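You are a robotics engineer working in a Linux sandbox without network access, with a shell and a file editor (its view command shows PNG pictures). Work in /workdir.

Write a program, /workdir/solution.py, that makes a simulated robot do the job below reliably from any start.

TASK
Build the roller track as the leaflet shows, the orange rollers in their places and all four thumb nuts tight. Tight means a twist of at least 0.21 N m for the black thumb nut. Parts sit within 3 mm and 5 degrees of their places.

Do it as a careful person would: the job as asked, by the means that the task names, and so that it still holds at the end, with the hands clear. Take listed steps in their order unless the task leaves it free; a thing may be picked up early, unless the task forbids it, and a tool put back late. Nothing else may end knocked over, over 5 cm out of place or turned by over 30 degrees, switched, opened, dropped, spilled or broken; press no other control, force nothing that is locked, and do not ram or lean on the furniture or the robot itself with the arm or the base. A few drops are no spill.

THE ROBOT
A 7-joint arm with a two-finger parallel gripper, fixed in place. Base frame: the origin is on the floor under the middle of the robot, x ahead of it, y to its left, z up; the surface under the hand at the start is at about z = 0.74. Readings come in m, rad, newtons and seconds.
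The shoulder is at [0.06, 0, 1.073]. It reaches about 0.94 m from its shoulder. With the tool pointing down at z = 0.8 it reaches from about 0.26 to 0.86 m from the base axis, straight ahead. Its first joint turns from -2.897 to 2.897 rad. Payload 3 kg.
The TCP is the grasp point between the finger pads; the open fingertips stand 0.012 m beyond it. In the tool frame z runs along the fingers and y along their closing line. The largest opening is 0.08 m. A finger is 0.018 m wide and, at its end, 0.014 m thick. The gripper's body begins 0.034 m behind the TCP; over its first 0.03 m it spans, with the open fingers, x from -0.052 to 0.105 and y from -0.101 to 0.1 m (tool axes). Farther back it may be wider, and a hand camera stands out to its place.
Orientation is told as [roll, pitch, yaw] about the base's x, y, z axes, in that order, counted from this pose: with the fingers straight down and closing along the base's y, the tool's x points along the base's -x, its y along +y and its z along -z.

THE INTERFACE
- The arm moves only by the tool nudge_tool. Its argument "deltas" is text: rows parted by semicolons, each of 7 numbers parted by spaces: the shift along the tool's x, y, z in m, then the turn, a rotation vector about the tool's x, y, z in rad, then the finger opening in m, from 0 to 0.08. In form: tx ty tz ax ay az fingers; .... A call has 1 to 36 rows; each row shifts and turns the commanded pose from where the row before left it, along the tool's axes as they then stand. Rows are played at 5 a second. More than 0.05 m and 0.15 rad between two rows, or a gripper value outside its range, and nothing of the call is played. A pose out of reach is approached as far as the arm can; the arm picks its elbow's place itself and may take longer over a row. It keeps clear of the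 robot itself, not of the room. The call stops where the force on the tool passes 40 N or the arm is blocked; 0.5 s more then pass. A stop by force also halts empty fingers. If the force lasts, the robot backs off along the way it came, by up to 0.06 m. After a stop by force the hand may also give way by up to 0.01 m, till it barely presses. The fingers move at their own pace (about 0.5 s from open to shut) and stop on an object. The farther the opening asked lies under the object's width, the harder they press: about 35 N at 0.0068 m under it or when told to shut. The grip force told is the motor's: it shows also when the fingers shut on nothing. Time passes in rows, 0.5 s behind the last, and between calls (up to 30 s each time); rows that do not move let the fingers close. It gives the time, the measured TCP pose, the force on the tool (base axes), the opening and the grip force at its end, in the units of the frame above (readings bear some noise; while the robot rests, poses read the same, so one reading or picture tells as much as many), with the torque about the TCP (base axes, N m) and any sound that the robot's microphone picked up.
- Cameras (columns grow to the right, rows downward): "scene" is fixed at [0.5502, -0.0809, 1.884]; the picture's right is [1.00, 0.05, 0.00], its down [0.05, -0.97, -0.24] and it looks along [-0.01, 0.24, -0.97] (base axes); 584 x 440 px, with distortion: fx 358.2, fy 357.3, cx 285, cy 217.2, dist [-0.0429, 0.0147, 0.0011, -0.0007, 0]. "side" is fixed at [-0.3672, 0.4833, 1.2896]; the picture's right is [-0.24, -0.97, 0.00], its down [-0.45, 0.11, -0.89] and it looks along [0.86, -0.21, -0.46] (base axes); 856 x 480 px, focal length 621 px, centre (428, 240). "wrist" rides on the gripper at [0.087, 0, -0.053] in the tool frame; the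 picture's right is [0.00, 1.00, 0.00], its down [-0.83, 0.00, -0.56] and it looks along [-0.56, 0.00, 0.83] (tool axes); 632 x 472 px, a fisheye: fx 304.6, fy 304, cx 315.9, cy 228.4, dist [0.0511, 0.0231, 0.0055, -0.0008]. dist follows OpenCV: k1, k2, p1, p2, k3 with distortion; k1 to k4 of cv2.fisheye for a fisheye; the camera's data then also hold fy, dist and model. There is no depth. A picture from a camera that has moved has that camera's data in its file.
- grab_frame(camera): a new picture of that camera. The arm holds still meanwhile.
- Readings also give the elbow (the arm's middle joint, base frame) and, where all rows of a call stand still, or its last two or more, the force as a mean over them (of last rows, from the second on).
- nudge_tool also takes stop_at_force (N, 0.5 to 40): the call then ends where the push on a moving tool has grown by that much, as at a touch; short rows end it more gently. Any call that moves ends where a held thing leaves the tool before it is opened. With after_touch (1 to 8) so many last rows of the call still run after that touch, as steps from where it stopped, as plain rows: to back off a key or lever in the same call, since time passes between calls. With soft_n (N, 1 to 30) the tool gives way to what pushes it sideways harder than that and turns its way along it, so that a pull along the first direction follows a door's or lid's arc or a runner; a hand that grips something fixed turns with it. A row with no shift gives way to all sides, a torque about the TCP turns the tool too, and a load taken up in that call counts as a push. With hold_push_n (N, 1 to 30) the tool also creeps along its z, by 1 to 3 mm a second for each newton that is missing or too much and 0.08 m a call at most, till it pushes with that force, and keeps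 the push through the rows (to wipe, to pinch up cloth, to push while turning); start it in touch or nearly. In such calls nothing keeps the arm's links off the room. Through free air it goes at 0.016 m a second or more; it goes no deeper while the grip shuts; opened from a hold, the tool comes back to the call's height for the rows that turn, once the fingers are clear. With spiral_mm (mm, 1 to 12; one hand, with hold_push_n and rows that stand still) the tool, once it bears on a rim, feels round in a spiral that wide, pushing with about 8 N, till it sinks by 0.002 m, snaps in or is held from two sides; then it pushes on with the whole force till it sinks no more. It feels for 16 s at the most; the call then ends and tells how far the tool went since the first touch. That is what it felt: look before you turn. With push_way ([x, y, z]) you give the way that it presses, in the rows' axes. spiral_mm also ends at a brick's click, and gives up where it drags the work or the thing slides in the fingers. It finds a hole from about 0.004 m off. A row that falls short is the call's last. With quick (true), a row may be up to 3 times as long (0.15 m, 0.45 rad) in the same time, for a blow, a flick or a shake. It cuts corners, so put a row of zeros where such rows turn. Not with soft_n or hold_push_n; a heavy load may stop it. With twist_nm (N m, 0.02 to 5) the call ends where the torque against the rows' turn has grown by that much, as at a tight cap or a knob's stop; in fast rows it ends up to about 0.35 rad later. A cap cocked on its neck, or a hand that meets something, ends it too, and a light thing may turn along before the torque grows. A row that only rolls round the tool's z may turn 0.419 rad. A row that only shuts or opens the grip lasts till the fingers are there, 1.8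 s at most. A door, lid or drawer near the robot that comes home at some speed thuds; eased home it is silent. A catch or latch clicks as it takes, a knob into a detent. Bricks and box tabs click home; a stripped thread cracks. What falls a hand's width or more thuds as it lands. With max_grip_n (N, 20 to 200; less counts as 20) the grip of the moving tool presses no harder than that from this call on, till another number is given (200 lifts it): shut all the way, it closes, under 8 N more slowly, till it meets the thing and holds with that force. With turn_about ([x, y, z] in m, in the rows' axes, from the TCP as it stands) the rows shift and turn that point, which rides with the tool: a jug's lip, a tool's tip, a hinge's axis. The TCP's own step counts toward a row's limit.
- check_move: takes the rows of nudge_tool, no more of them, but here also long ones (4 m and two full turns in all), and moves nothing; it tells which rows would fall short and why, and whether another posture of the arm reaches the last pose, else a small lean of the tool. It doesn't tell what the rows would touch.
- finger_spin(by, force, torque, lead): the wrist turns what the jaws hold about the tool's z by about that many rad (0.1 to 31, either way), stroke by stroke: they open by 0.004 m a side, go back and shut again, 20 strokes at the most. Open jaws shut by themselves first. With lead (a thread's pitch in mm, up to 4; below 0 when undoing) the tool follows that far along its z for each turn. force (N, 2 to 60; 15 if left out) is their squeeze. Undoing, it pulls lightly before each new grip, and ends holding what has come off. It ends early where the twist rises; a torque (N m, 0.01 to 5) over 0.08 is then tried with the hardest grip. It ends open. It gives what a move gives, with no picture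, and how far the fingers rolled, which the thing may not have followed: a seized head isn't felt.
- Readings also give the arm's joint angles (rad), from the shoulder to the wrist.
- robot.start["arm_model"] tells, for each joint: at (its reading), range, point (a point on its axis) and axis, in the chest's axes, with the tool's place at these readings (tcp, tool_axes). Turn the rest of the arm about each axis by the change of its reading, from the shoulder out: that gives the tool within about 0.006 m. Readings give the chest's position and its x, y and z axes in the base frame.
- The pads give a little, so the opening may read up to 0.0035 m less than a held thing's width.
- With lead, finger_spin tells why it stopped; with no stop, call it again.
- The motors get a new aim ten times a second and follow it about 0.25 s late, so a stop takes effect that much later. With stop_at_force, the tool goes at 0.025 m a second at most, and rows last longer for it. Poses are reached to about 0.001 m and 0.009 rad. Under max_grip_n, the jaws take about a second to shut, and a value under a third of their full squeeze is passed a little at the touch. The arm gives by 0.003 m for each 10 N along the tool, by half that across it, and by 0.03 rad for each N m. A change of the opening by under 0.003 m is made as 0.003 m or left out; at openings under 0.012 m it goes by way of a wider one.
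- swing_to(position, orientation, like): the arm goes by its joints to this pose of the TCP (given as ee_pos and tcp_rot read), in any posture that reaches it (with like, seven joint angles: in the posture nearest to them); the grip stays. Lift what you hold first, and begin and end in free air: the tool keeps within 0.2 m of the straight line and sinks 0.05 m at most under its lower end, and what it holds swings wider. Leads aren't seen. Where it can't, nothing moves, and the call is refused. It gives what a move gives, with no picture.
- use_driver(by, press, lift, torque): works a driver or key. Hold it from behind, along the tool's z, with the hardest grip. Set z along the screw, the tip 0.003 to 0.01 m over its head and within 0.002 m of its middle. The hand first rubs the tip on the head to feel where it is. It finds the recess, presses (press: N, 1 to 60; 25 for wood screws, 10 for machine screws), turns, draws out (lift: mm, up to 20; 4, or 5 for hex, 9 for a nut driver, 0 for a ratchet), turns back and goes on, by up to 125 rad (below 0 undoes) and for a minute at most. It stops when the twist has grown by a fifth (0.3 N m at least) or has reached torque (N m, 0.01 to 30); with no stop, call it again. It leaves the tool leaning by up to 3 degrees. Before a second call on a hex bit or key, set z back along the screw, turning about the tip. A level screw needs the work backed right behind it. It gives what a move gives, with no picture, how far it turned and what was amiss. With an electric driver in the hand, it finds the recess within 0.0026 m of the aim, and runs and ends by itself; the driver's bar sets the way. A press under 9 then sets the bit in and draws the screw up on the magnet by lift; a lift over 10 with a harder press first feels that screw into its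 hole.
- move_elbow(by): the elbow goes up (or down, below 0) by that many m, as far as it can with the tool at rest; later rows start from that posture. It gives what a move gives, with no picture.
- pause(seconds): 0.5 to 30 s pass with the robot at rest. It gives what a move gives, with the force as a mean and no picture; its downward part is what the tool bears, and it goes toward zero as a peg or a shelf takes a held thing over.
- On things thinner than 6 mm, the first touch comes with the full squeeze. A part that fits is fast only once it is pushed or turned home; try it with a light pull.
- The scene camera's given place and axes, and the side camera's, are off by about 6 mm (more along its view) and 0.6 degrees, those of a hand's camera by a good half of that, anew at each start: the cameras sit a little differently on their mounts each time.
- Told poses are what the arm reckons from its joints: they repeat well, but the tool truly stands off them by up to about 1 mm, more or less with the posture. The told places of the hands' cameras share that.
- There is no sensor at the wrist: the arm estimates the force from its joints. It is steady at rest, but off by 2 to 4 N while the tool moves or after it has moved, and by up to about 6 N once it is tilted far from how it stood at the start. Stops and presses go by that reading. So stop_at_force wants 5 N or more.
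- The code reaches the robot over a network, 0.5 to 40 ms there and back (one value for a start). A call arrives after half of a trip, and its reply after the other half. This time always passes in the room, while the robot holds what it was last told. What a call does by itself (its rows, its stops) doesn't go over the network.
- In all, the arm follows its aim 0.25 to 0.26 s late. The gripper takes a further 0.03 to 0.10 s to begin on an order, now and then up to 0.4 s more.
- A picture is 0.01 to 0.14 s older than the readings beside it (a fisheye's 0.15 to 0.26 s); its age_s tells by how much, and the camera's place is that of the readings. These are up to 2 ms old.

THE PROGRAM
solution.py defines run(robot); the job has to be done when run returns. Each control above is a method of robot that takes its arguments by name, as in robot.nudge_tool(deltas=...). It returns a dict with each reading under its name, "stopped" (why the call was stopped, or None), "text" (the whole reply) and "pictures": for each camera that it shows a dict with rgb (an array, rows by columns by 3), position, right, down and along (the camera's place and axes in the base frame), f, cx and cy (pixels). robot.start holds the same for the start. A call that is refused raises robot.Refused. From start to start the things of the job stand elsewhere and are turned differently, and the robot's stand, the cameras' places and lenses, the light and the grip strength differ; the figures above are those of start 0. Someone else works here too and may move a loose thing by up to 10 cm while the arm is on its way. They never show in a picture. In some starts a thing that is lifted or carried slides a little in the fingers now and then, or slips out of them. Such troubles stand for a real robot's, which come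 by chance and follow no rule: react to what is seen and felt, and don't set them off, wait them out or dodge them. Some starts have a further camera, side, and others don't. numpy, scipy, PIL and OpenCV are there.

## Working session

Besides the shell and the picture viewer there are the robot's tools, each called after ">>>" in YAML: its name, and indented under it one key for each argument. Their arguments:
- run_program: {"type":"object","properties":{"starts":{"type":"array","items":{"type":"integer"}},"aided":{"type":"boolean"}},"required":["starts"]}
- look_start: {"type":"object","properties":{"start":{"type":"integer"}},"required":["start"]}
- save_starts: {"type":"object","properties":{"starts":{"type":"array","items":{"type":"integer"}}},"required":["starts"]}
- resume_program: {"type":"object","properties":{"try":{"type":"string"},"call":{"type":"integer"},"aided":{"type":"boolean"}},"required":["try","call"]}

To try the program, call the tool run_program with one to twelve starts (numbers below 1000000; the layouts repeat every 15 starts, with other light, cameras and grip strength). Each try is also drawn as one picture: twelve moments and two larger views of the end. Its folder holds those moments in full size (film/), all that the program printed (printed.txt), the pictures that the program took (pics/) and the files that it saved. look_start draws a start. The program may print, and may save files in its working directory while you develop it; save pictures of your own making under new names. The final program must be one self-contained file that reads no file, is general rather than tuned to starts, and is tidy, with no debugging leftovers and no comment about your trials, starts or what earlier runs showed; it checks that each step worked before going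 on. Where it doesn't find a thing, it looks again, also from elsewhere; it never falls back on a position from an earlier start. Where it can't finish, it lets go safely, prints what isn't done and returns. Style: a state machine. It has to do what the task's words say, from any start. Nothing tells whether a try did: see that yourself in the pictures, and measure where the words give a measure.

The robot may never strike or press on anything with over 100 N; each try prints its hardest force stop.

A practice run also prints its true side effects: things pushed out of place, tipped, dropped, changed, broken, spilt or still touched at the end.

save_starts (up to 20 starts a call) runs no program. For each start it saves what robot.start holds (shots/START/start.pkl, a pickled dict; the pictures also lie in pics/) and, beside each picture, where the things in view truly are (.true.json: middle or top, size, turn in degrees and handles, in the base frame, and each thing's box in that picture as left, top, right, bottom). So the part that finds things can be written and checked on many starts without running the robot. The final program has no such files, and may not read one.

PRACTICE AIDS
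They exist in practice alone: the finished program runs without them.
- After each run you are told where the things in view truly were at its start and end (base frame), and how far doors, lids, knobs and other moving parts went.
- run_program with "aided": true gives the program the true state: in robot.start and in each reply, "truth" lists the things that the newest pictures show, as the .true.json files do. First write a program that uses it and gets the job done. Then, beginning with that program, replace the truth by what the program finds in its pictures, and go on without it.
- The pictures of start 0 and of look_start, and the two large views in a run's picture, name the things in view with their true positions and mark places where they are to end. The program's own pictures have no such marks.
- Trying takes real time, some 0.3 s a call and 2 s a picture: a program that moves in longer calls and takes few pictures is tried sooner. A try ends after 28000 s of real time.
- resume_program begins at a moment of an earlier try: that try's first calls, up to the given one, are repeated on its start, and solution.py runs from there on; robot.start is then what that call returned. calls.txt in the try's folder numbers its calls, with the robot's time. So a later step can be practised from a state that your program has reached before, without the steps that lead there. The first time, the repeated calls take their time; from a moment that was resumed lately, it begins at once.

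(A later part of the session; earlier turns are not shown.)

```bash
cd /workdir && cat src/e_map.py src/f_kinds.py src/g_survey.py
```

```text
# ------------------------------------------------------------------ maps of the table

HALF_TURN = np.arange(0, 180, 3) * DEG


class Map:
    """A square of the room, as seen from straight above at one height."""

    def __init__(self, middle, half, cell):
        self.cell = cell
        self.corner = np.array(middle[:2]) - half
        steps = np.arange(int(2 * half / cell) + 1) * cell
        self.grid = np.stack(np.meshgrid(*(self.corner[:, None] + steps)), -1)

    def points(self, height):
        return np.dstack([self.grid, np.full(self.grid.shape[:2], height)])

    def layer(self, view, height):
        """The view's colours at each cell, and where it has any."""
        pixels = view.project(self.points(height))
        sight = self.points(height) - view.eye
        return view.colours(pixels), sample(view.clear, pixels) * (unit(sight)[..., 2] ** 4 / (sight ** 2).sum(-1)).astype(np.float32)

    def blend(self, views, height, feature):
        """A feature of the colours, as a mean over the views in which near and steep ones count most."""
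        total = weight = 0
        for view in views:
            colours, seen = self.layer(view, height)
            total, weight = total + seen * feature(colours), weight + seen
        return total / np.maximum(weight, 1e-6)

    def stencil(self, patches, yaw):
        """A filter from patches (x, y, length, width, weight), each of which gives its weighted mean."""
        size = int(max(np.hypot(abs(x) + a / 2, abs(y) + b / 2) for x, y, a, b, _ in patches) / self.cell) + 1
        u, v = np.meshgrid(*[np.arange(-size, size + 1) * self.cell] * 2)
        u, v = u * np.cos(yaw) + v * np.sin(yaw), v * np.cos(yaw) - u * np.sin(yaw)
        kernel = 0
        for x, y, length, width, weight in patches:
            patch = np.clip((length / 2 - abs(u - x)) / self.cell + 0.5, 0, 1)
            patch *= np.clip((width / 2 - abs(v - y)) / self.cell + 0.5, 0, 1)
            kernel = kernel + weight * patch / patch.sum()
        return kernel.astype(np.float32)

    def matches(self, feature, patches, height, least, spacing, most, yaws=HALF_TURN, within=1):
        """The poses, with their scores, at which the patches fit the feature best."""
        scores = np.array([cv2.filter2D(feature, -1, self.stencil(patches, yaw), borderType=cv2.BORDER_CONSTANT)
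                           for yaw in yaws])
        best = scores.max(0) * within
        rows, columns = np.nonzero((best > least) & (best == maximum_filter(best, int(spacing / self.cell) * 2 + 1)))
        found = [(float(best[r, c]), flat_pose([*self.grid[r, c], height], yaws[scores[:, r, c].argmax()]))
                 for r, c in zip(rows, columns)]
        return sorted(found, key=lambda match: -match[0])[:most]


def ramp(values, low, high):
    return np.clip((values - low) / (high - low), 0, 1)


def tints(colours):
    """The logarithms of red over green and of blue over green."""
    logs = np.log(colours + 4)
    return logs[..., 0] - logs[..., 1], logs[..., 2] - logs[..., 1]


def blueness(colours):
    red, blue = tints(colours)
    return ramp(blue - red, 0.45, 0.75) * ramp(colours[..., 2], 30, 50)


def find_frame(views):
    """The frame's pose, or None."""
    chart = Map(SHOULDER, 1.0, 0.005)
    patches = [(0, side * 0.103, 0.32, 0.03, 0.5) for side in (-1, 1)] + [(0, 0, 0.32, 0.1, -0.3)]
    blue = chart.blend(views, TABLE + FRAME_HEIGHT - BAR_DEPTH / 2, blueness)
    steps = step_grid(x=(0.027, 0.003), y=(0.012, 0.004), yaw=(3 * DEG, 1.5 * DEG))
    for _, rough in chart.matches(blue, patches, TABLE + FRAME_HEIGHT, 0.45, 0.1, 3):
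        fits = []
        for guess in (rough, changed(rough, np.r_[0, 0, 0, Z * np.pi])):
            start = search_pose(views, frame_outline, guess, steps, 0.0015)
            fits.append(fit_pose(views[-1:], frame_outline, guess, [0.03, 0.03, 0.01, 0.02, 0.02, 0.1], start=start))
        best = max(fits, key=lambda fit: 2 * fit.share() + fit.share(NOTCH_EDGE, SLOT_EDGE))
        if best.share() > 0.5:
            return best
    return None

# ------------------------------------------------------------------ kinds of parts, and the leaflet's plan

# Shades: the ranges of red tint, blue tint and brightness, each against the table top.
GREY_SHADE = (-0.30, -0.06), (0.00, 0.32), (1.4, 9.0)
WHITE_SHADE = (-0.30, -0.05), (-0.02, 0.32), (1.8, 9.0)
BLACK_SHADE = (-0.30, -0.10), (0.08, 0.35), (0.2, 0.85)
ORANGE_SHADE = (0.28, 0.62), (-0.90, -0.20), (1.0, 4.0)
YELLOW_SHADE = (-0.06, 0.15), (-2.50, -0.50), (1.2, 6.0)
RED_SHADE = (0.62, 1.50), (-0.60, 0.10), (0.2, 1.5)
WOOD_SHADE = (-0.02, 0.15), (-0.35, -0.12), (1.4, 3.5)
PAPER_SHADE = (-0.25, -0.08), (-0.25, 0.20), (2.0, 9.0)
TABLE_SHADE = (-0.06, 0.15), (-0.15, 0.08), (0.35, 1.7)
SKIN_STEP = 0.0014


def bar_patches(length, width):
    """A bar, with other colours along its sides and past its ends."""
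    return [(0, 0, length, width, 1), *[(0, s * (width / 2 + 0.008), length, 0.006, -0.35) for s in (-1, 1)],
            *[(s * (length / 2 + 0.012), 0, 0.018, width, -0.1) for s in (-1, 1)]]


def spot_patches(size):
    return [(0, 0, size, size, 1.25), (0, 0, 2.4 * size, 2.4 * size, -1.0)]


def turns(axis, degrees):
    return np.array([pose(axes=turn(axis * angle * DEG)) for angle in degrees])


def combined(firsts, seconds):
    return (firsts[:, None] @ seconds).reshape(-1, 4, 4)


@dataclass
class Shape:
    outline: object
    half: tuple          # half its extent
    skin: np.ndarray
    twins: np.ndarray    # the turns that leave it as it is
    patches: list        # how it looks on a map
    height: float        # of its middle, where it usually lies
    postures: tuple = (np.eye(4),)   # the ways in which it may lie
    spins: tuple = (0.0,)            # turns about its z at which its outline differs


@dataclass
class Grip:
    """How a part is held and put in."""
    width: float         # as the jaws read it
    opening: float       # of the fingers before and after
    level: float         # the height over the part's middle that the fingers aim at
    back: float          # how far the TCP stays behind that
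    give: float          # how much higher it may be taken, if something is in the way
    tilts: tuple         # of the hand, in degrees
    offsets: tuple       # from the part's middle toward the camera
    mark: float          # the place along the part from which the camera can tell how it lies in the hand
    entry: float         # how far over its seat it begins to go in
    drop: float          # from how far over its seat it may be left to slide home
    leans: tuple = (0,)  # by how many degrees it may lean sideways as it goes in


@dataclass(eq=False)
class Kind:
    name: str
    shade: tuple
    shape: Shape
    grip: Grip = None

    @property
    def small(self):
        return self.shape.half[0] < 0.02


def plate_shape(outline, half, height):
    return Shape(outline, half, Box(np.eye(4), np.array(half)).skin(SKIN_STEP), turns(Z, (0, 180)),
                 bar_patches(2 * half[0], 2 * half[1] - 0.002), height)


ALL_ROUND = turns(Z, range(0, 360, 15))
ROLLER_SHAPE = Shape(roller_outline, (0.103, 0.014, 0.014),
                     np.concatenate([cylinder_skin(X, 0.014, 0.089, SKIN_STEP), cylinder_skin(X, 0.004, 0.103, SKIN_STEP)]),
                     combined(turns(Z, (0, 180)), turns(X, range(-25, 26, 5))), bar_patches(0.17, 0.024), 0.766)
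ROLLER_GRIP = Grip(0.0271, 0.032, 0.0, 0.003, 0.003, (-20, -10, 0, 8, 15), (0, 0.012, 0.025, 0.04, 0.06), 0.088, 0.010, 0.003)
PLATE_TILTS = (-28, -20, -10, 0, 8, 15, 25)

GREY_ROLLER = Kind("grey roller", GREY_SHADE, ROLLER_SHAPE, ROLLER_GRIP)
ORANGE_ROLLER = Kind("orange roller", ORANGE_SHADE, ROLLER_SHAPE, ROLLER_GRIP)
END_STOP = Kind("end stop", RED_SHADE, plate_shape(stop_outline, (0.114, 0.004, 0.0375), 0.7835),
                Grip(0.0079, 0.024, 0.025, 0.0, 0.004, PLATE_TILTS, (0, 0.015, 0.03, 0.045, 0.06, 0.075, 0.088, 0.098), 0.116, 0.028, 0.015))
KEEPER = Kind("keeper", GREY_SHADE, plate_shape(keeper_outline, (0.145, 0.011, 0.003), 0.757),
              Grip(0.0215, 0.032, 0.0, 0.006, 0.005, PLATE_TILTS, (0, 0.022, 0.033, 0.044), 0.117, 0.054, 0.042, (0, -4, 4, -7, 7)))
RAIL = Kind("rail", YELLOW_SHADE, plate_shape(rail_outline, (0.145, 0.011, 0.006), 0.760),
            Grip(0.0215, 0.034, 0.0, 0.008, 0.003, PLATE_TILTS, (0, 0.015, 0.03, 0.045, 0.06, 0.085), 0.117, 0.026, 0.014, (0, -3, 3, -6, 6)))
SPACER = Kind("spacer", WHITE_SHADE,
              Shape(spacer_outline, (0.009, 0.009, 0.011), cylinder_skin(Z, 0.009, 0.011, SKIN_STEP),
                    combined(turns(X, (0, 180)), ALL_ROUND), spot_patches(0.017), 0.754,
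                    (np.eye(4), *combined(turns(Z, range(0, 180, 23)), turns(Y, [90])))),
              Grip(0.017, 0.030, 0.0, 0.005, 0.009, (-60, -50, -20, -15, -8, 0, 10, 20, 30, 70), (0,), 0.0, 0.048, 0.036))
NUT = Kind("thumb nut", BLACK_SHADE,
           Shape(nut_outline, (0.014, 0.014, 0.009), cylinder_skin(Z, 0.0149, 0.0053, SKIN_STEP) + Z * 0.0037, ALL_ROUND,
                 spot_patches(0.024), 0.752, (np.eye(4), *combined(turns(Z, range(0, 360, 30)), turns(Y, [38]))),
                 (0.0, -15 * DEG, 15 * DEG)),
           Grip(0.028, 0.040, 0.0035, 0.003, 0.006, (-40, -30, -20, -15, -8, 0, 10, 20, 30, 40), (0,), 0.0, 0.0067, 0.001))
BOARD = Kind("peg board", WOOD_SHADE, plate_shape(board_outline, (0.182, 0.022, 0.004), 0.744))
PEGS = np.concatenate([cylinder_skin(Z, 0.0035, 0.0045, SKIN_STEP) + [x, 0, 0.0085] for x in 0.048 * np.arange(-3.5, 4)])

SHELVES = [pose([-0.031, y, 0.011]) for y in (-0.03, 0.03)]   # where keepers can wait, on top of the rollers

THREAD_PITCH = 0.00125
THREAD_LENGTH = 0.0073   # a nut slips onto its stud as far as this over where it is tight


@dataclass(eq=False)
class Part:
    kind: Kind
    pose: np.ndarray

    def at(self, carrier):
        return Part(self.kind, carrier @ self.pose)

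    @property
    def box(self):
        return Box(self.pose, np.array(self.kind.shape.half))

    @property
    def skin(self):
        return apply(self.pose, self.kind.shape.skin)

    @property
    def ends(self):
        """The points at which it goes into its seat."""
        return apply(self.pose, np.outer([0] if self.kind.small else [-0.1, 0.1], X))


@dataclass(eq=False)
class Place(Part):
    """Where a part is to go, in the frame's axes: its seat, or somewhere to wait."""
    is_seat: bool = True


def leaflet_steps():
    """The leaflet's steps in their order, each as the seats that it fills."""
    def on_bars(kind, height):
        return [Place(kind, pose([-0.009, y, height])) for y in (-0.103, 0.103)]

    def on_studs(kind, height):
        return [Place(kind, pose(stud + Z * height)) for stud in STUDS]

    rollers = [Place(ORANGE_ROLLER if k in (4, 6) else GREY_ROLLER, flat_pose([x, 0, -0.006], np.pi / 2))
               for k, x in enumerate(NOTCHES)]
    return [rollers, [Place(END_STOP, flat_pose([SLOT, 0, 0.0095], np.pi / 2))], on_bars(KEEPER, 0.003),
            on_studs(SPACER, 0.017), on_bars(RAIL, 0.034), on_studs(NUT, 0.049 + THREAD_LENGTH)]


# ------------------------------------------------------------------ finding things

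def likeness(shade, table):
    """A function that tells, from 0 to 1, how well colours fit a shade."""
    def feature(colours):
        (red, blue), (table_red, table_blue) = tints(colours), tints(table)
        values = red - table_red, blue - table_blue, colours[..., 1] / table[1]
        result = np.float32(1)
        for value, (low, high), soft in zip(values, shade, (0.05, 0.07, 0.25 * shade[2][0])):
            result = result * ramp(value, low - soft, low) * ramp(-value, -high - soft, -high)
        return result
    return feature


def nearest_views(views, place, count):
    seeing = [view for view in views if view.sees(place[None])[0]]
    return sorted(seeing, key=lambda view: np.linalg.norm(view.eye - place))[:count]


def refit(views, part, spread, steps=None):
    """Fits a part near its pose, starting from there and from the best of some steps away."""
    shape = part.kind.shape
    starts = [np.zeros(6)] + ([] if steps is None else [search_pose(views[:3], shape.outline, part.pose, steps)])
    spread = np.r_[spread[:5], 0.5 * (len(shape.spins) > 1) if part.kind.small else spread[5]]
    best = max((fit_pose(views, shape.outline, part.pose, spread, (4, 2.5, 1.5, 1.5), start + np.r_[0, 0, 0, Z * spin])
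                for start in starts for spin in shape.spins), key=Fit.quality)
    if part.kind.small:
        best.pose[:3, :3] = turn_between(part.pose[:3, 2], best.pose[:3, 2]) @ part.pose[:3, :3]
    return best


def at_rest(part):
    """The part, set level if it is nearly so, or a spacer set on its side."""
    up = part.pose[:3, 2]
    if part.kind is SPACER and abs(up[2]) < 0.25:
        goal = unit(up * [1, 1, 0])
    elif abs(up[2]) > np.cos((9 if part.kind.small else 1.5) * DEG):
        goal = Z * np.sign(up[2])
    else:
        return part
    return Part(part.kind, pose(part.pose[:3, 3], turn_between(up, goal) @ part.pose[:3, :3]))


class Survey:
    """Pictures of the table from several places, and what can be found in them."""

    def __init__(self, views, middle, table):
        self.views = views
        self.table = table
        self.chart = Map(middle, 0.75, 0.003)
        bare = cv2.erode((self.shown(TABLE_SHADE, TABLE) > 0.7).astype(np.uint8), np.ones((3, 3)))
        patches = cv2.findContours(bare, cv2.RETR_EXTERNAL, cv2.CHAIN_APPROX_SIMPLE)[0]
        hull = cv2.convexHull(np.concatenate([patch for patch in patches if cv2.contourArea(patch) > 200]))
        self.top = cv2.dilate(cv2.fillConvexPoly(np.zeros(bare.shape, np.float32), hull, 1), np.ones((3, 3)))
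        self.top *= np.linalg.norm(self.chart.grid - SHOULDER[:2], axis=-1) < 0.95

    def shown(self, shade, height):
        return self.chart.blend(self.views, height, likeness(shade, self.table))

    def leave_out(self, boxes):
        self.views = [view.without(boxes) for view in self.views]

    def fit(self, kind, rough):
        """The best fit of a thing near a place where its shade shows."""
        views = nearest_views(self.views, rough[:3, 3], 5)
        if kind.small:
            steps = step_grid(x=(0.004, 0.002), y=(0.004, 0.002), z=(0.004, 0.004))
            spread = [0.006, 0.006, 0.006, 0.15, 0.15, 0]
        else:
            steps = step_grid(x=(0.009, 0.003), y=(0.009, 0.003), z=(0.015, 0.005), yaw=(1.5 * DEG, 1.5 * DEG))
            spread = [0.01, 0.01, 0.015, 0.01, 0.05, 0.05]
        fits = []
        for posture in kind.shape.postures if len(views) > 1 else ():
            fits.append(refit(views, Part(kind, rough @ posture), spread, steps))
            if fits[-1].quality() > 0.9:
                break
        return max(fits, key=Fit.quality, default=None)

    def find(self, kind, count, lift=0.0):
        """Up to count things of a kind that lie about this much higher than usual."""
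        height = kind.shape.height + lift
        feature = self.shown(kind.shade, height + 0.6 * kind.shape.half[2])
        spots = self.chart.matches(feature, kind.shape.patches, height, 0.3, 0.015, count + 4,
                                   [0.0] if kind.small else HALF_TURN, self.top)
        found = []
        for _, rough in spots:
            fit = self.fit(kind, rough) if len(found) < count else None
            if fit and fit.quality() > 0.68 and all(gap(fit.pose[:3, 3], part.pose[:3, 3]) > 0.015 for part in found):
                found.append(at_rest(Part(kind, fit.pose)))
        return found

    def find_leaflet(self, frame):
        """The box that holds the leaflet, which leans behind the frame, or None."""
        away = frame[:3, 1] * np.sign(frame[:3, 1] @ (frame[:3, 3] - SHOULDER))
        patches = [(0, 0.02, 0.42, 0.03, 1), (0, -0.01, 0.42, 0.016, -0.7), *[(x, 0.02, 0.03, 0.03, -0.15) for x in (-0.23, 0.23)]]
        yaws = np.arctan2(-away[0], away[1]) + np.arange(-44, 45, 2) * DEG
        for _, rough in self.chart.matches(self.shown(PAPER_SHADE, TABLE + 0.005), patches, TABLE, 0.4, 0.1, 3, yaws, self.top):
            fit = fit_pose(self.views, leaflet_outline, rough @ turns(X, [-30])[0], [0.02, 0.02, 0.01, 0.1, 0.001, 0.05],
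                           (14, 10, 6, 4, 2, 1.5))
            if fit.share() > 0.4:
                return Box.spanning((-0.212, 0.212), (-0.001, 0.26), (-0.008, 0.31)).at(fit.pose)
        return None

    def find_wood(self):
        """The cells that show the tray or the rack."""
        wood = (self.shown(WOOD_SHADE, TABLE + 0.012) * self.top > 0.5).astype(np.uint8)
        wood = cv2.morphologyEx(cv2.morphologyEx(wood, cv2.MORPH_OPEN, np.ones((2, 2))), cv2.MORPH_CLOSE, np.ones((13, 13)))
        return self.chart.points(TABLE)[wood > 0]
```

```bash
cd /workdir && cat src/h_plan.py; cat devrun.py mk.sh pr.sh; cat ex/s1.py; cat t15.py; cat t19.py
```

```text
# ------------------------------------------------------------------ choosing how to take and to put each part

# Margins round the fingers, from tight to roomy, each with what it costs to have no more than that.
MARGINS = ((-0.003, 14.0), (0.0, 6.0), (0.002, 2.0), (0.005, 0.0))
WRIST_RANGE = (-1.85, 3.45)
LEAST_REACH = 0.006
TRAVEL_FLOOR = TABLE + 0.125


@cache
def hand_skin(opening, margin):
    """Points on the hand, in the tool's axes, with a margin round it."""
    fingers = [Box.spanning((-0.009 - margin, 0.009 + margin), (0, 0.014), (-0.034, FINGERTIP)).skin(0.003)]
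    fingers[0][:, 1] += opening / 2 + margin + np.interp(fingers[0][:, 2], (-0.023, -0.006), (0.012, 0))
    fingers.append(fingers[0] * [1, -1, 1])
    body = [box.grown(margin + 0.003).skin(0.008 if box.half[2] < 0.03 else 0.03) for box in HAND_BODY + HAND_FITTINGS]
    return np.concatenate(fingers + body).astype(np.float32)


class Relief:
    """The height of whatever stands on the table, millimetre by millimetre, round a place."""
    SIZE = 600

    def __init__(self, middle, points):
        self.corner = (middle[:2] - self.SIZE / 2000).astype(np.float32)
        self.heights = np.full((self.SIZE, self.SIZE), TABLE, np.float32)
        cells = np.rint((points[:, :2] - self.corner) * 1000).astype(int)
        inside = ((cells > 0) & (cells < self.SIZE - 1)).all(1)
        np.maximum.at(self.heights, tuple(cells[inside].T), points[inside, 2].astype(np.float32))
        self.heights = cv2.morphologyEx(self.heights, cv2.MORPH_CLOSE, np.ones((3, 3)))

    def overlap(self, tools, skin):
        """How far each of the tool's poses would have to rise for these points of the hand to be clear."""
        depths = []
        for tool in tools.astype(np.float32):
            x, y, z = tool[:3, :3] @ skin.T + tool[:3, 3:]
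            cells = [np.clip((values - start) * 1000 + 0.5, 0, self.SIZE - 1).astype(int) for values, start in zip((x, y), self.corner)]
            depths.append((self.heights[tuple(cells)] - z).max())
        return np.maximum(np.array(depths) + 0.0015, 0)


def awkwardness(tools):
    """A cost for each pose of the tool, infinite where the arm can't take it."""
    slant = np.arccos(np.clip(-tools[..., 2, 2], -1, 1))
    reach, twist = reach_left(tools), wrist_turn(tools)
    cramp = 0.27 - np.linalg.norm(wrist_of(tools)[..., :2], axis=-1)
    possible = (reach > LEAST_REACH) & (cramp < 0.06) & (twist > WRIST_RANGE[0]) & (twist < WRIST_RANGE[1]) & (slant < 72 * DEG)
    cost = (slant / (20 * DEG)) ** 2 + (np.maximum(0.025 - reach, 0) / 0.008) ** 2 + (np.maximum(cramp, 0) / 0.025) ** 2
    return np.where(possible, cost + (tools[..., 2, 1] / 0.1) ** 2 + 0.1 * (twist - 0.4) ** 2, np.inf)


def rate(tools, relief, opening, give):
    """The cost of each pose of the tool among the things round it, and how far it is best raised, by give at most."""
    base = awkwardness(tools)
    costs, rises, needed = np.full(len(tools), np.inf), np.zeros(len(tools)), np.where(np.isfinite(base), 0, np.inf)
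    for margin, penalty in MARGINS:
        open_ = needed <= give
        needed[open_] = np.maximum(needed[open_], relief.overlap(tools[open_], hand_skin(opening, margin)))
        total = np.where(needed <= give, base + penalty + 4 * needed / give, np.inf)
        costs, rises = np.minimum(total, costs), np.where(total < costs, needed, rises)
    return costs, rises


@cache
def holds_of(kind):
    """The poses of the tool in a part's own axes in which it can be held, and a cost for each."""
    grip, holds, costs = kind.grip, [], []
    for tilt, offset in product(grip.tilts, grip.offsets):
        axes = hand_axes(0, tilt * DEG)
        hold = pose([-offset, 0, grip.level] - grip.back * axes[:, 2], axes)
        if min(box.at(hold).distance(kind.shape.skin).min() for box in HAND_BODY + HAND_FITTINGS) > 0.005:
            _, down, along = apply(inverse(hold @ CAMERA_IN_HAND), [-grip.mark, 0, kind.shape.half[2]])
            holds.append(hold)
            costs.append((offset / 0.04) ** 2 + 8 * (np.arctan2(-down, along) > 37 * DEG))
    return np.array(holds), np.array(costs)


@dataclass
class Plan:
    """One part's way into its seat."""
    part: Part
    seat: Place
    lying: np.ndarray    # the twin of the part's pose that is held
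    goal: np.ndarray     # the twin of the seat that it is put into, in the frame's axes
    hold: np.ndarray     # the tool's pose in the part's axes
    short: float         # how far over its seat it is let go

    @property
    def kind(self):
        return self.part.kind

    @property
    def grasp(self):
        return self.lying @ self.hold


class Bench:
    """What is known of the things on the table."""

    def __init__(self, frame):
        self.frame = frame
        self.steps = leaflet_steps()
        self.filled = []
        self.loose = []
        self.boards = []
        self.leaflet = None
        self.wood = np.zeros((0, 3))
        self.shunned = []    # poses of the tool that have failed

    def free_seats(self):
        """The seats that the step at hand has yet to fill."""
        left = ([seat for seat in step if seat not in self.filled] for step in self.steps)
        return next((seats for seats in left if seats), [])

    def missing(self, kind):
        return sum(seat.kind is kind and seat not in self.filled for step in self.steps for seat in step)

    def fitted(self):
        """The parts that are in their seats."""
        return [Part(seat.kind, self.frame @ shifted(seat.pose, -Z * THREAD_LENGTH * (seat.kind is NUT))) for seat in self.filled]

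    def frame_boxes(self):
        return [box.at(self.frame) for box in BARS + STUD_BOXES + CROSS_BARS]

    def fixed_points(self):
        points = [box.skin(SKIN_STEP) for box in self.frame_boxes()] + [part.skin for part in self.fitted() + self.boards]
        points += [apply(board.pose, PEGS) for board in self.boards]
        if self.leaflet:
            skin = self.leaflet.skin(0.002)
            points.append(skin[apply(inverse(self.leaflet.pose), skin)[:, 1] < -0.1])
        return np.concatenate(points)

    def relief(self, fixed, thing):
        """The relief round a part or a seat, without the part itself. Small parts beside the tray or the rack keep off their rims."""
        place = thing.pose[:3, 3]
        beside = thing.kind.small and np.linalg.norm(self.wood[:, :2] - place[:2], axis=1).min(initial=1) > 0.006
        wood = self.wood + Z * (0.033 if beside else 0.006)
        return Relief(place, np.concatenate([fixed, wood, *[part.skin for part in self.loose if part is not thing]]))

    def best_twins(self, fixed, thing, give, leans=(0,)):
        """For each hold of a part or in a seat: the least cost, the twin that has it, and how far the tool is raised."""
        holds, twins = holds_of(thing.kind)[0], combined(turns(X, leans), thing.kind.shape.twins)
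        tools = thing.pose @ combined(twins, holds)
        costs, rises = rate(tools, self.relief(fixed, thing), thing.kind.grip.opening, give)
        costs += np.repeat(np.abs(leans), len(costs) // len(leans))
        for failed in self.shunned:
            costs += 15 * (np.linalg.norm(tools - failed, axis=(1, 2)) < 0.3) * (np.linalg.norm((tools - failed)[:, :, 3], axis=1) < 0.015)
        costs, rises = costs.reshape(len(twins), -1), rises.reshape(len(twins), -1)
        return costs.min(0), twins[costs.argmin(0)], rises[costs.argmin(0), np.arange(len(holds))]

    def best_plan(self, parts, seats):
        """Shares the parts out among the seats, and gives the easiest of these moves, or None."""
        fixed = self.fixed_points()
        takes = [self.best_twins(fixed, part, part.kind.grip.give) for part in parts]
        puts = [self.best_twins(fixed, seat.at(self.frame), seat.kind.grip.drop, seat.kind.grip.leans) if seat.is_seat
                else self.best_twins(fixed, seat.at(self.frame), seat.kind.grip.give) for seat in seats]
        costs, picks = np.full((len(parts), len(seats)), 1000.0), {}
        for (i, part), (k, seat) in product(enumerate(parts), enumerate(seats)):
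            if part.kind is seat.kind:
                totals = takes[i][0] + puts[k][0] + holds_of(part.kind)[1]
                costs[i, k], picks[i, k] = min(totals.min(), 1000), totals.argmin()
        pairs = [pair for pair in zip(*linear_sum_assignment(costs)) if costs[pair] < 1000]
        if not pairs:
            return None
        i, k = min(pairs, key=lambda pair: costs[pair])
        part, seat, (_, twins, rises), (_, goals, shorts), h = parts[i], seats[k], takes[i], puts[k], picks[i, k]
        lying, rise = part.pose @ twins[h], rises[h] if seat.is_seat else max(rises[h], shorts[h])
        hold = shifted(holds_of(part.kind)[0][h], rise * lying[2, :3])
        return Plan(part, seat, lying, seat.pose @ goals[h], hold, max(shorts[h] - rise, 0))

    def choose(self):
        """The next move. A keeper that the end stop would put out of the hand's reach is first laid on the rollers."""
        seats = self.free_seats()
        if seats[0].kind is END_STOP:
            later = np.concatenate([self.fixed_points(), seats[0].at(self.frame).skin])
            shut_in = [part for part in self.loose if part.kind is KEEPER and gap(part.pose[:3, 3], self.frame[:3, 3]) > 0.1
                       and (self.best_twins(later, part, KEEPER.grip.give)[0] + holds_of(KEEPER)[1]).min() > 6]
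            shelves = [Place(KEEPER, shelf, False) for shelf in SHELVES
                       if all(gap((self.frame @ shelf)[:3, 3], part.pose[:3, 3]) > 0.045 for part in self.loose)]
            plan = shut_in and self.best_plan(shut_in, shelves)
            if plan:
                return plan
        return self.best_plan([part for part in self.loose if any(seat.kind is part.kind for seat in seats)], seats)

    def stroke(self, seat):
        """The hand's tilt, and its yaws at the start and at the end, for the longest stroke that a nut has room for."""
        nut = Part(NUT, self.frame @ shifted(seat.pose, -Z * THREAD_LENGTH))
        relief, best = self.relief(self.fixed_points(), nut), None
        yaws = bearing(pose(nut.pose[:3, 3])) + np.arange(WRIST_RANGE[0], WRIST_RANGE[1], 0.1)
        for tilt in np.array([0, -10, 10, -18, 18, -25, 25]) * DEG:
            tools = np.array([nut_tool(nut.pose[:3, 3], yaw, tilt) for yaw in yaws])
            free = np.isfinite(awkwardness(tools)) & (relief.overlap(tools, hand_skin(NUT.grip.opening, 0.002)) < 0.001)
            for first, end in np.flatnonzero(np.diff(np.r_[0, free, 0])).reshape(-1, 2):
                worth = min(end - first, 40) * (1 - abs(tilt))
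                if end - first > 4 and (best is None or worth > best[0]):
                    best = worth, tilt, yaws[min(end - 1, first + 42)], yaws[first]
        return best and best[1:]

    def route(self, start, goal, skin):
        """Waypoints that carry these points of the tool over everything on the table and past the leaflet."""
        def raised(tool):
            return shifted(tool, Z * max(TRAVEL_FLOOR - apply(tool, skin)[:, 2].min(), 0))

        def nearer(tool, by):
            return shifted(tool, -by * heading(bearing(tool)))

        ends = raised(start), raised(goal)
        for pull in (0, 0.04, 0.08, 0.12, 0.16):
            spare = [np.clip(np.linalg.norm(wrist_of(end)[:2]) - 0.4, 0, pull) for end in ends]
            way = [nearer(end, by) for end, by in zip(ends, spare)]
            between_ = steps_to(*way)[:-1]
            room = min([self.leaflet.distance(apply(tool, skin)).min() for tool in between_ if self.leaflet], default=1)
            if room > 0.02 and all(reach_left(tool) > 0.003 for tool in between_):
                break
        return [ends[0], *way, ends[1], goal]


def nut_tool(middle, yaw, tilt):
    """The tool's pose for turning a nut."""
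    axes = hand_axes(yaw, tilt)
    return pose(middle + Z * 0.005 - 0.003 * axes[:, 2], axes)

# ---- development wrapper
class Logged:
    def __init__(s, robot):
        s._r = robot; s.start = robot.start; s.Refused = robot.Refused; s.n = 0; s.truth = robot.start.get('truth')
    def __getattr__(s, name):
        f = getattr(s._r, name)
        def g(**k):
            s.n += 1
            o = f(**k)
            if o.get('truth'): s.truth = o['truth']
            kk = {a: b for a, b in k.items() if a != 'deltas'}
            if name == 'grab_frame': print(f'   #{s.n} grab', kk)
            elif 'ee_pos' in o:
                print(f'   #{s.n} {name}', len(k.get('deltas', '').split(';')), kk, 't', o['time_s'], o['ee_pos'], o['tcp_rot'], 'F', o['force'], 'T', o['wrist_torque'], 'w', o['width'], o['grasp_force'], 'STOP' if o['stopped'] else '')
                extra = [l for l in o['text'].split('\n') if not l.startswith(('time_s', 'ee_pos', 'tcp_rot', 'force:', 'wrist_torque', 'width', 'grasp_force', 'joint', 'elbow', 'chest', 'truth'))]
                if extra: print('      |', ' | '.join(extra)[:900])
            else: print(f'   #{s.n} {name}', o['text'][:500])
            return o
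        return g
VERBOSE = False
np.set_printoptions(suppress=True, linewidth=200, precision=4)
import builtins as _b
_log = open('log.txt', 'w')
def print(*a, **k):
    _b.print(*a, **k, file=_log); _log.flush()
#!/bin/bash
# experiment build: library + dev wrapper + experiment
cat src/[a-y]_*.py devrun.py "$@" > solution.py
#!/bin/bash
grep -v 'grab\|| mean force: [^|]*$' $1/log.txt | sed 's/nudge_tool//; s/stop_at_force/saf/; s/stopped in row \([0-9]*\): the force on the tool changed.*/touch row \1/' | cut -c1-${2:-260}
def viewpoint(eye, yaw, tilt):
    """The pose of the tool that brings the camera to a place, or as near as the arm reaches."""
    axes = hand_axes(yaw, tilt)
    tool = pose(eye - axes @ CAMERA_IN_HAND[:3, 3], axes)
    while reach_left(tool) < 0.015:
        tool = shifted(tool, -0.01 * heading(bearing(tool[:3, 3])))
    while gap(tool[:3, 3], SHOULDER) < 0.3:
        tool = shifted(tool, 0.01 * heading(bearing(tool[:3, 3])))
    return tool

def run(robot):
    r = Logged(robot); a = Arm(r)
    first = View(robot.start['pictures']['wrist'], opening=a.width)
    f = find_frame([first]); print('frame', f.pose[:3, 3], yaw_of(f.pose))
    mid = f.pose[:3, 3] * [1, 1, 0]
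    out = f.pose[:3, 1] * [1, 1, 0]; out = unit(out * np.sign(out @ (mid - SHOULDER)))
    left = np.cross(Z, out); yaw = np.arctan2(out[1], out[0])
    side = 1 if (a.tool[:3, 3] - mid) @ left > 0 else -1
    spots = [(side * s, -0.18, 1.10, 0, 12) for s in (0.38, 0.19, 0, -0.19, -0.38)]
    spots += [(-side * 0.36, -0.04, 1.08, 0, 12), (-side * 0.15, -0.03, 1.02, side * 90, 10), (0, -0.12, 1.0, 0, 10), (side * 0.15, -0.03, 1.02, -side * 90, 10), (side * 0.36, -0.04, 1.08, 0, 12)]
    for s, o, z, t, tilt in spots:
        g = viewpoint(mid + s * left + o * out + Z * z, yaw + t * DEG, tilt * DEG)
        print('turn', wrist_turn(g), 'reach', reach_left(g))
        ok = a.settle(g); a.look()
from sv import *
names={'grey roller':'grey track','orange roller':'orange','end stop':'red end','keeper':'axle keeper','rail':'yellow','spacer':'white spacer','thumb nut':'nut','peg board':'zz'}
for s in map(int,sys.argv[1:]):
    M,G=cal_of(s); vs=views_of(s,M); t0=time.time()
    P=apply(G,[[x,y,-.045] for x in (-.07,-.03,0.01,.05) for y in (-.05,0,.05)])
    tab=np.median(np.concatenate([v.colours(v.project(P)[None])[0][v.sees(P)] for v in vs]),0)
    S=Survey(vs,G[:3,3],tab); S.leave_out([b.grown(.002).at(G) for b in BARS+STUD_BOXES+CROSS_BARS])
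    L=S.find_leaflet(G); S.leave_out([L]); B=S.find(BOARD,1); W=S.find_wood(); out=[]; parts=[]
    for kind,n in ((END_STOP,1),(RAIL,2),(ORANGE_ROLLER,2),(KEEPER,2),(GREY_ROLLER,5),(SPACER,4),(NUT,4)):
        good=S.find(kind,n); T=[np.array(t['centre']) for t in truth_of(s) if names[kind.name] in t['name']]; parts+=good
        err=[np.round(min([np.linalg.norm(f.pose[:3,3]-t) for f in good])*1e3,1) for t in T] if good else []
        out.append(f"{kind.name[:3]} {'' if len(good)==n else 'MISSING'} {max(err) if err else ''}")
        if kind.small: out.append(str([round(np.arccos(min(1,f.pose[2,2]))/DEG) for f in good]))
        S.leave_out([f.box for f in good])
    print(s,len(B),*out,'%.0fs'%(time.time()-t0),flush=True)
    pickle.dump(dict(G=G,L=(L.pose,L.half),B=B[0].pose,W=W,parts=[(p.kind.name,p.pose) for p in parts]),open(f'v/bench{s}.pkl','wb'))
from sv import *
KN={k.name:k for k in (GREY_ROLLER,ORANGE_ROLLER,END_STOP,KEEPER,RAIL,SPACER,NUT)}
def bench_of(s):
    d=pickle.load(open(f'v/bench{s}.pkl','rb')); b=Bench(d['G']); b.leaflet=Box(*d['L']); b.boards=[Part(BOARD,d['B'])]
    b.wood=d['W'][b.boards[0].box.distance(d['W'])>0.008]; b.loose=[Part(KN[n],p) for n,p in d['parts']]; return b
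def describe(b,p):
    g=p.grasp; t=b.frame@p.goal@p.hold; sl=lambda a: round(np.arccos(min(1,-a[2,2]))/DEG); fx=b.fixed_points(); rec=p.part
    lv=lambda tool,thing: sum(b.relief(fx,thing).overlap(tool[None],hand_skin(p.kind.grip.opening,m))[0]<1e-4 for m,_ in MARGINS)
    return '%s o%.0f t%.0f z%.0f|%d r%.0f L%d|%d r%.0f L%d s%.0f'%(p.kind.name[:2],-p.hold[0,3]*1e3,np.arctan2(-p.hold[0,2],-p.hold[2,2])/DEG,g[2,3]*1e3,sl(g),min(99,reach_left(g)*1e3),lv(g,rec),sl(t),min(99,reach_left(t)*1e3),lv(shifted(t,Z*p.short),p.seat.at(b.frame)),p.short*1e3)
if __name__=='__main__':
  for s in map(int,sys.argv[1:]):
    b=bench_of(s); t0=time.time(); out=[]
    while b.free_seats():
        p=b.choose()
        if p is None: out.append('STUCK '+b.free_seats()[0].kind.name); b.filled+=b.free_seats(); continue
        out.append(describe(b,p))
        if p.kind is NUT:
            k=b.stroke(p.seat); out[-1]+=' NOSTROKE' if not k else ' [%.0f %.1f]'%(k[0]/DEG,k[1]-k[2])
        b.loose.remove(p.part)
        if p.seat.is_seat: b.filled.append(p.seat)
        else: b.loose.append(p.seat.at(b.frame)); out[-1]+=' SHELF'
    print(s,'%.0fs'%(time.time()-t0),'; '.join(out),flush=True)
```

```bash
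cd /workdir; ls ex runs; cat dev.py sv.py mont.py
```

```text
ex:
common.py
e2.py
e3.py
e4.py
e5.py
e6.py
e7.py
s1.py

runs:
002_start1
003_start0
005_start0
006_start0
007_start0
008_start0
009_start0
010_start0
011_start0
012_start0
013_start0
013_start1
013_start2
013_start3
013_start4
013_start5
013_start6
013_start7
014_start10
014_start11
014_start12
014_start13
014_start14
014_start8
014_start9
import sys,glob,json,pickle,os,time
sys.path.insert(0,'/workdir')
exec(''.join(open(f).read() for f in sorted(glob.glob('/workdir/src/[a-y]_*.py'))))
from mont import mont
np.set_printoptions(suppress=True,linewidth=160)
def pic(path):
    d=json.load(open(path.replace('.png','.json'))); d['rgb']=cv2.imread(path)[...,::-1]; return d
def show(view,items,scale=2,gain=1.5,crop=None):
    im=cv2.resize(cv2.convertScaleAbs(view.image[...,::-1],alpha=gain),None,fx=scale,fy=scale,interpolation=cv2.INTER_CUBIC)
    for outline,place in items:
        m=match_edges(view,outline,place,1.5); px=view.project(apply(place,m.edges.points)); ok=(m.weights>0.2)&(abs(m.misses(view,place))<1.2)
        for p,o in zip(px,ok): cv2.circle(im,tuple(np.round(((p+.5)*scale-.5)*8).astype(int).tolist()),9,(0,255,0) if o else (0,0,255),-1,cv2.LINE_AA,3)
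    if crop: im=im[int(crop[1]*scale):int(crop[3]*scale),int(crop[0]*scale):int(crop[2]*scale)]
    return im
from dev import *
def run_dir(s): return f'runs/013_start{s}' if s<8 else f'runs/014_start{s}'
def truth_of(s): return json.load(open(f'shots/{s}/pics/000_scene.true.json'))['things']
def views_of(s,mount=np.eye(4)): return [View(pic(p),mount,0.08) for p in sorted(glob.glob(run_dir(s)+'/pics/*wrist.png'))]
def cal_of(s):
    d=np.load(f'v/cal{s}.npz'); return d['M'],d['G']
if __name__=='__main__':
  for s in range(15):
    vs=views_of(s); f=find_frame(vs[:1]); t0=time.time()
    g=flat_pose([*f.pose[:2,3],TABLE+FRAME_HEIGHT],yaw_of(f.pose))
    M,G,sh=calibrate(vs[1:],g)
    M2,G2,sh2=calibrate([vs[i] for i in (2,3,4,7,8,9)],g)
    M3,G3,sh3=calibrate([vs[i] for i in (1,2,3,4,5,7,9)],g)
    fr=truth_of(s)[0]
    print(s,'M',(M[:3,3]*1e3).round(1),(turn_of(M[:3,:3])/DEG).round(2),'G-true',((G[:3,3]-[*fr['centre'][:2],.785])*1e3).round(1),(turn_of(G[:3,:3]@flat_pose(Z,fr['yaw']*DEG)[:3,:3].T)/DEG).round(2),'%.2f'%sh,
      '| dM',((M2-M)[:3,3]*1e3).round(1),((M3-M)[:3,3]*1e3).round(1),'%.0fs'%(time.time()-t0))
    np.savez(f'v/cal{s}.npz',M=M,G=G)
import sys, cv2, numpy as np
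def mont(ims, cols, out, scale=1.0):
    ims=[cv2.resize(i,None,fx=scale,fy=scale,interpolation=cv2.INTER_CUBIC if scale>1 else cv2.INTER_AREA) if scale!=1 else i for i in ims]
    h=max(i.shape[0] for i in ims); w=max(i.shape[1] for i in ims)
    rows=(len(ims)+cols-1)//cols
    M=np.zeros((rows*h,cols*w,3),np.uint8)
    for k,i in enumerate(ims):
        r,c=divmod(k,cols); M[r*h:r*h+i.shape[0],c*w:c*w+i.shape[1]]=i
    cv2.imwrite(out,M)
if __name__=='__main__':
    out=sys.argv[1]; cols=int(sys.argv[2]); sc=float(sys.argv[3])
    ims=[]
    for f in sys.argv[4:]:
        i=cv2.imread(f); cv2.putText(i,f[-28:],(3,14),0,0.45,(0,255,255),1); ims.append(i)
    mont(ims,cols,out,sc)
```

```bash
cd /workdir && cat ex/common.py ex/e6.py ex/e7.py; ./pr.sh runs/012_start0 330 | tail -40; cat runs/012_start0/printed.txt | tail -30
```

```text
_c = dict(frame=flat_pose([0.5935, 0.3029, 0.7852], -0.7261))
FRAME0 = _c['frame']
def T(p, yaw, tilt=0, lean=0): return pose(p, hand_axes(yaw, tilt, lean))
def up(a, d): return shifted(a, Z * d)
def at_z(a, z): return shifted(a, Z * (z - a[2, 3]))
def truth(r, *names):
    for t in r.truth or []:
        if any(n in t['name'] for n in names):
            c = np.array(t['centre']); print('      TRUTH', t['name'], c, 'in frame', apply(inverse(FRAME0), c), t['yaw'], t['tilt'], t['foot_top_z'])
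def pick(a, g, opening, h=0.90, grip=0.0, look=True):
    assert a.settle(at_z(a.aim, max(a.aim[2, 3], h)), at_z(g, h), up(g, 0.04), opening=opening)
    if look: a.look()
    a.move(up(g, 0.02)); a.move(g, stop_at_force=8)
    a.move(opening=grip, rest=1)
    a.move(up(g, 0.03), shift=0.015)
def place(a, p, opening, h=0.90, above=0.02, below=0.006, look=True, then=None):
    assert a.settle(at_z(a.aim, h), at_z(p, h), up(p, above))
    if look: a.look()
    a.move(up(p, -below), stop_at_force=8, shift=0.003)
    print('   short by', (a.tool[2, 3] - p[2, 3]) * 1e3)
    if then: then()
    a.move(opening=opening, rest=2)
    a.move(up(a.aim, 0.06), rest=3)
    if look: a.look()

def spiral(a, mm=3, n=10):
    a.move(rest=2, hold_push_n=n, spiral_mm=mm, push_way=list(map(float, -a.aim[2, :3])))
    a.aim = a.tool
def run(robot):
    r = Logged(robot); a = Arm(r)
    fy = yaw_of(FRAME0); ky = 28 * DEG
    for name, c, z, off, op in (('stop', (.852, -.075), .809, 0.095, 0.024), ('rail', (.8045, .0165), .763, 0.09, 0.034), ('keeper', (.7575, .1045), .763, 0.07, 0.034)):
        print(name)
        g = T(np.r_[c, z] - heading(ky) * off, ky, -10 * DEG)
        pick(a, g, op, h=0.88, look=False)
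        a.move(up(g, 0.05)); a.move(up(g, 0.09), up(g, 0.05), up(g, 0.09), up(g, 0.05), rest=5); a.look(); truth(r, name)
        a.move(up(g, 0.005), shift=0.01); a.move(g, stop_at_force=8); a.move(opening=op, rest=2); a.move(up(g, 0.05))
    print('NUT'); tilt = -15 * DEG
    pick(a, T([.4453, .1127, 0.7605], 0.5, tilt), 0.044)
    c = apply(FRAME0, STUDS[0] + Z * (0.054 + 0.0205)); y0 = 0.7
    p = T(c, y0 + 0.7, tilt)
    a.settle(at_z(a.aim, 0.90), at_z(p, 0.90), up(p, 0.008)); a.look()
    a.move(up(p, -0.012), stop_at_force=6, shift=0.002); a.move(rest=3); a.look()
    spiral(a, 2, 8); a.look()
    z = a.tool[2, 3]
    for k in range(34):
        start = T(np.r_[c[:2], z], y0 + 0.7, tilt); z -= 1.4 * 0.00125 / 2 / np.pi
        end = T(np.r_[c[:2], z], y0 - 0.7, tilt)
        a.move(opening=0.038, rest=1); a.move(start, quick=True, angle=0.3, rest=1)
        a.move(opening=0.025, rest=1)
        if not a.move(end, twist_nm=0.2): break
        if k % 8 == 0: a.look()
    print('SEATED?', k); a.move(rest=4); a.look()
    a.move(opening=0.038, rest=4); a.move(T(np.r_[c[:2], z], y0 + 0.5, tilt), rest=4); a.move(opening=0.0, rest=4)
    for k in range(24):
        a.move(T(np.r_[c[:2], z], y0 + 0.5 - 0.02 * (k + 1) - 0.06 * max(k - 14, 0), tilt), rest=4)
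    a.look()
    a.move(opening=0.04, rest=4); a.move(up(a.aim, 0.05)); a.look(); truth(r, 'frame')
def run(robot):
    r = Logged(robot); a = Arm(r); tilt = -15 * DEG; a.opening = 0.038
    c = a.tool[:3, 3].copy(); y0 = 0.7
    z = 0.8515
    for k in range(34):
        start = T(np.r_[c[:2], z], y0 + 0.78, tilt); z -= 1.56 * 0.00125 / 2 / np.pi
        end = T(np.r_[c[:2], z], y0 - 0.78, tilt)
        a.move(opening=0.038, rest=1); a.move(start, quick=True, angle=0.4, rest=1)
        a.move(opening=0.025, rest=1)
        if not a.move(end, twist_nm=0.3, angle=0.145): break
    print('SEATED?', k); a.move(rest=4); a.look()
    a.move(opening=0.038, rest=4); a.move(T(np.r_[c[:2], z], y0 + 0.5, tilt), rest=4); a.move(opening=0.0, rest=4)
    for k in range(24):
        a.move(T(np.r_[c[:2], z], y0 + 0.5 - 0.02 * (k + 1) - 0.06 * max(k - 14, 0), tilt), rest=4)
    a.look()
    a.move(opening=0.04, rest=4); a.move(up(a.aim, 0.05)); a.look(); truth(r, 'frame')
   #98 nudge_tool 5 {} t 323.2 [0.4341, 0.3041, 0.8448] [0.0, -0.267, 0.942] F [-1.0, 2.1, 0.2] T [0.2, -0.16, 0.19] w 0.029 35.3 
      | mean force: [-0.94, 2.06, 0.13]
   #99 nudge_tool 5 {} t 324.8 [0.4341, 0.3041, 0.8448] [0.0, -0.267, 0.922] F [-0.6, -0.9, 0.0] T [0.06, -0.13, 0.2] w 0.029 35.6 
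      | mean force: [-0.71, -0.53, 0.03]
   #100 nudge_tool 5 {} t 326.3 [0.4342, 0.3042, 0.8448] [0.0, -0.267, 0.902] F [0.1, -0.3, -0.2] T [0.12, -0.21, 0.16] w 0.029 34.8 
      | mean force: [0.21, -0.41, -0.18]
   #101 nudge_tool 5 {} t 327.8 [0.4342, 0.3041, 0.8448] [0.0, -0.265, 0.818] F [-0.7, -1.5, 0.0] T [0.23, -0.07, 0.23] w 0.0284 34.9 
      | mean force: [-0.17, -1.24, 0.17]
   #102 nudge_tool 5 {} t 329.3 [0.4343, 0.3041, 0.8447] [0.0, -0.265, 0.733] F [-0.2, -0.9, -1.1] T [0.27, -0.03, -0.11] w 0.0281 34.8 
      | mean force: [0.12, -1.04, -0.97]
   #103 nudge_tool 5 {} t 330.8 [0.4344, 0.3041, 0.8447] [0.0, -0.265, 0.653] F [-0.9, -1.0, -0.9] T [0.2, -0.28, -0.14] w 0.0271 34.8 
      | mean force: [-0.34, -1.22, -0.8]
   #104 nudge_tool 5 {} t 332.4 [0.4348, 0.3044, 0.8446] [-0.001, -0.267, 0.595] F [2.3, -1.2, -0.4] T [0.24, -0.21, 0.65] w 0.0271 35.1 
      | mean force: [2.08, -1.26, -0.27]
   #105 nudge_tool 5 {} t 333.9 [0.4353, 0.3045, 0.8446] [0.003, -0.267, 0.506] F [2.6, -0.2, -0.3] T [0.28, -0.13, 0.43] w 0.0277 34.9 
      | mean force: [2.89, -0.47, 0.0]
   #106 nudge_tool 5 {} t 335.4 [0.4345, 0.3039, 0.8447] [0.002, -0.271, 0.433] F [0.4, -2.7, -0.7] T [0.24, -0.14, 0.57] w 0.0284 35.4 
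      | mean force: [0.6, -2.12, -0.53]
   #107 nudge_tool 5 {} t 336.9 [0.4346, 0.3039, 0.8447] [0.004, -0.267, 0.344] F [0.8, -3.1, -0.5] T [0.31, 0.0, 0.43] w 0.029 35.2 
      | mean force: [0.53, -3.36, -0.39]
   #108 nudge_tool 5 {} t 338.4 [0.4345, 0.3038, 0.8451] [0.0, -0.267, 0.267] F [-1.0, -2.5, -1.2] T [0.15, -0.08, 0.32] w 0.029 35.1 
      | mean force: [-0.67, -2.67, -1.06]
   #109 nudge_tool 5 {} t 339.9 [0.4345, 0.3038, 0.8451] [-0.003, -0.267, 0.184] F [-0.6, -1.3, -0.6] T [0.11, -0.11, 0.14] w 0.029 35.7 
      | mean force: [-0.56, -1.24, -1.15]
   #110 grab {'camera': 'wrist'}
   #111 nudge_tool 4 {} t 341.5 [0.4345, 0.3038, 0.8451] [-0.004, -0.267, 0.175] F [-1.1, -0.2, -1.4] T [0.1, -0.14, -0.04] w 0.0399 0.1 
      | mean force: [-1.03, -0.3, -1.38]
   #112 nudge_tool 2 {} t 342.4 [0.434, 0.3038, 0.8952] [-0.004, -0.269, 0.175] F [-1.6, -0.7, -1.4] T [0.14, -0.2, 0.03] w 0.0399 0.0 
   #113 grab {'camera': 'wrist'}
      TRUTH track frame [0.591 0.302 0.789] in frame [-0.0013 -0.0023  0.0038] -41.0 0 [0.74, 0.839]grep: runs/012_start0/log.txt: No such file or directory
```

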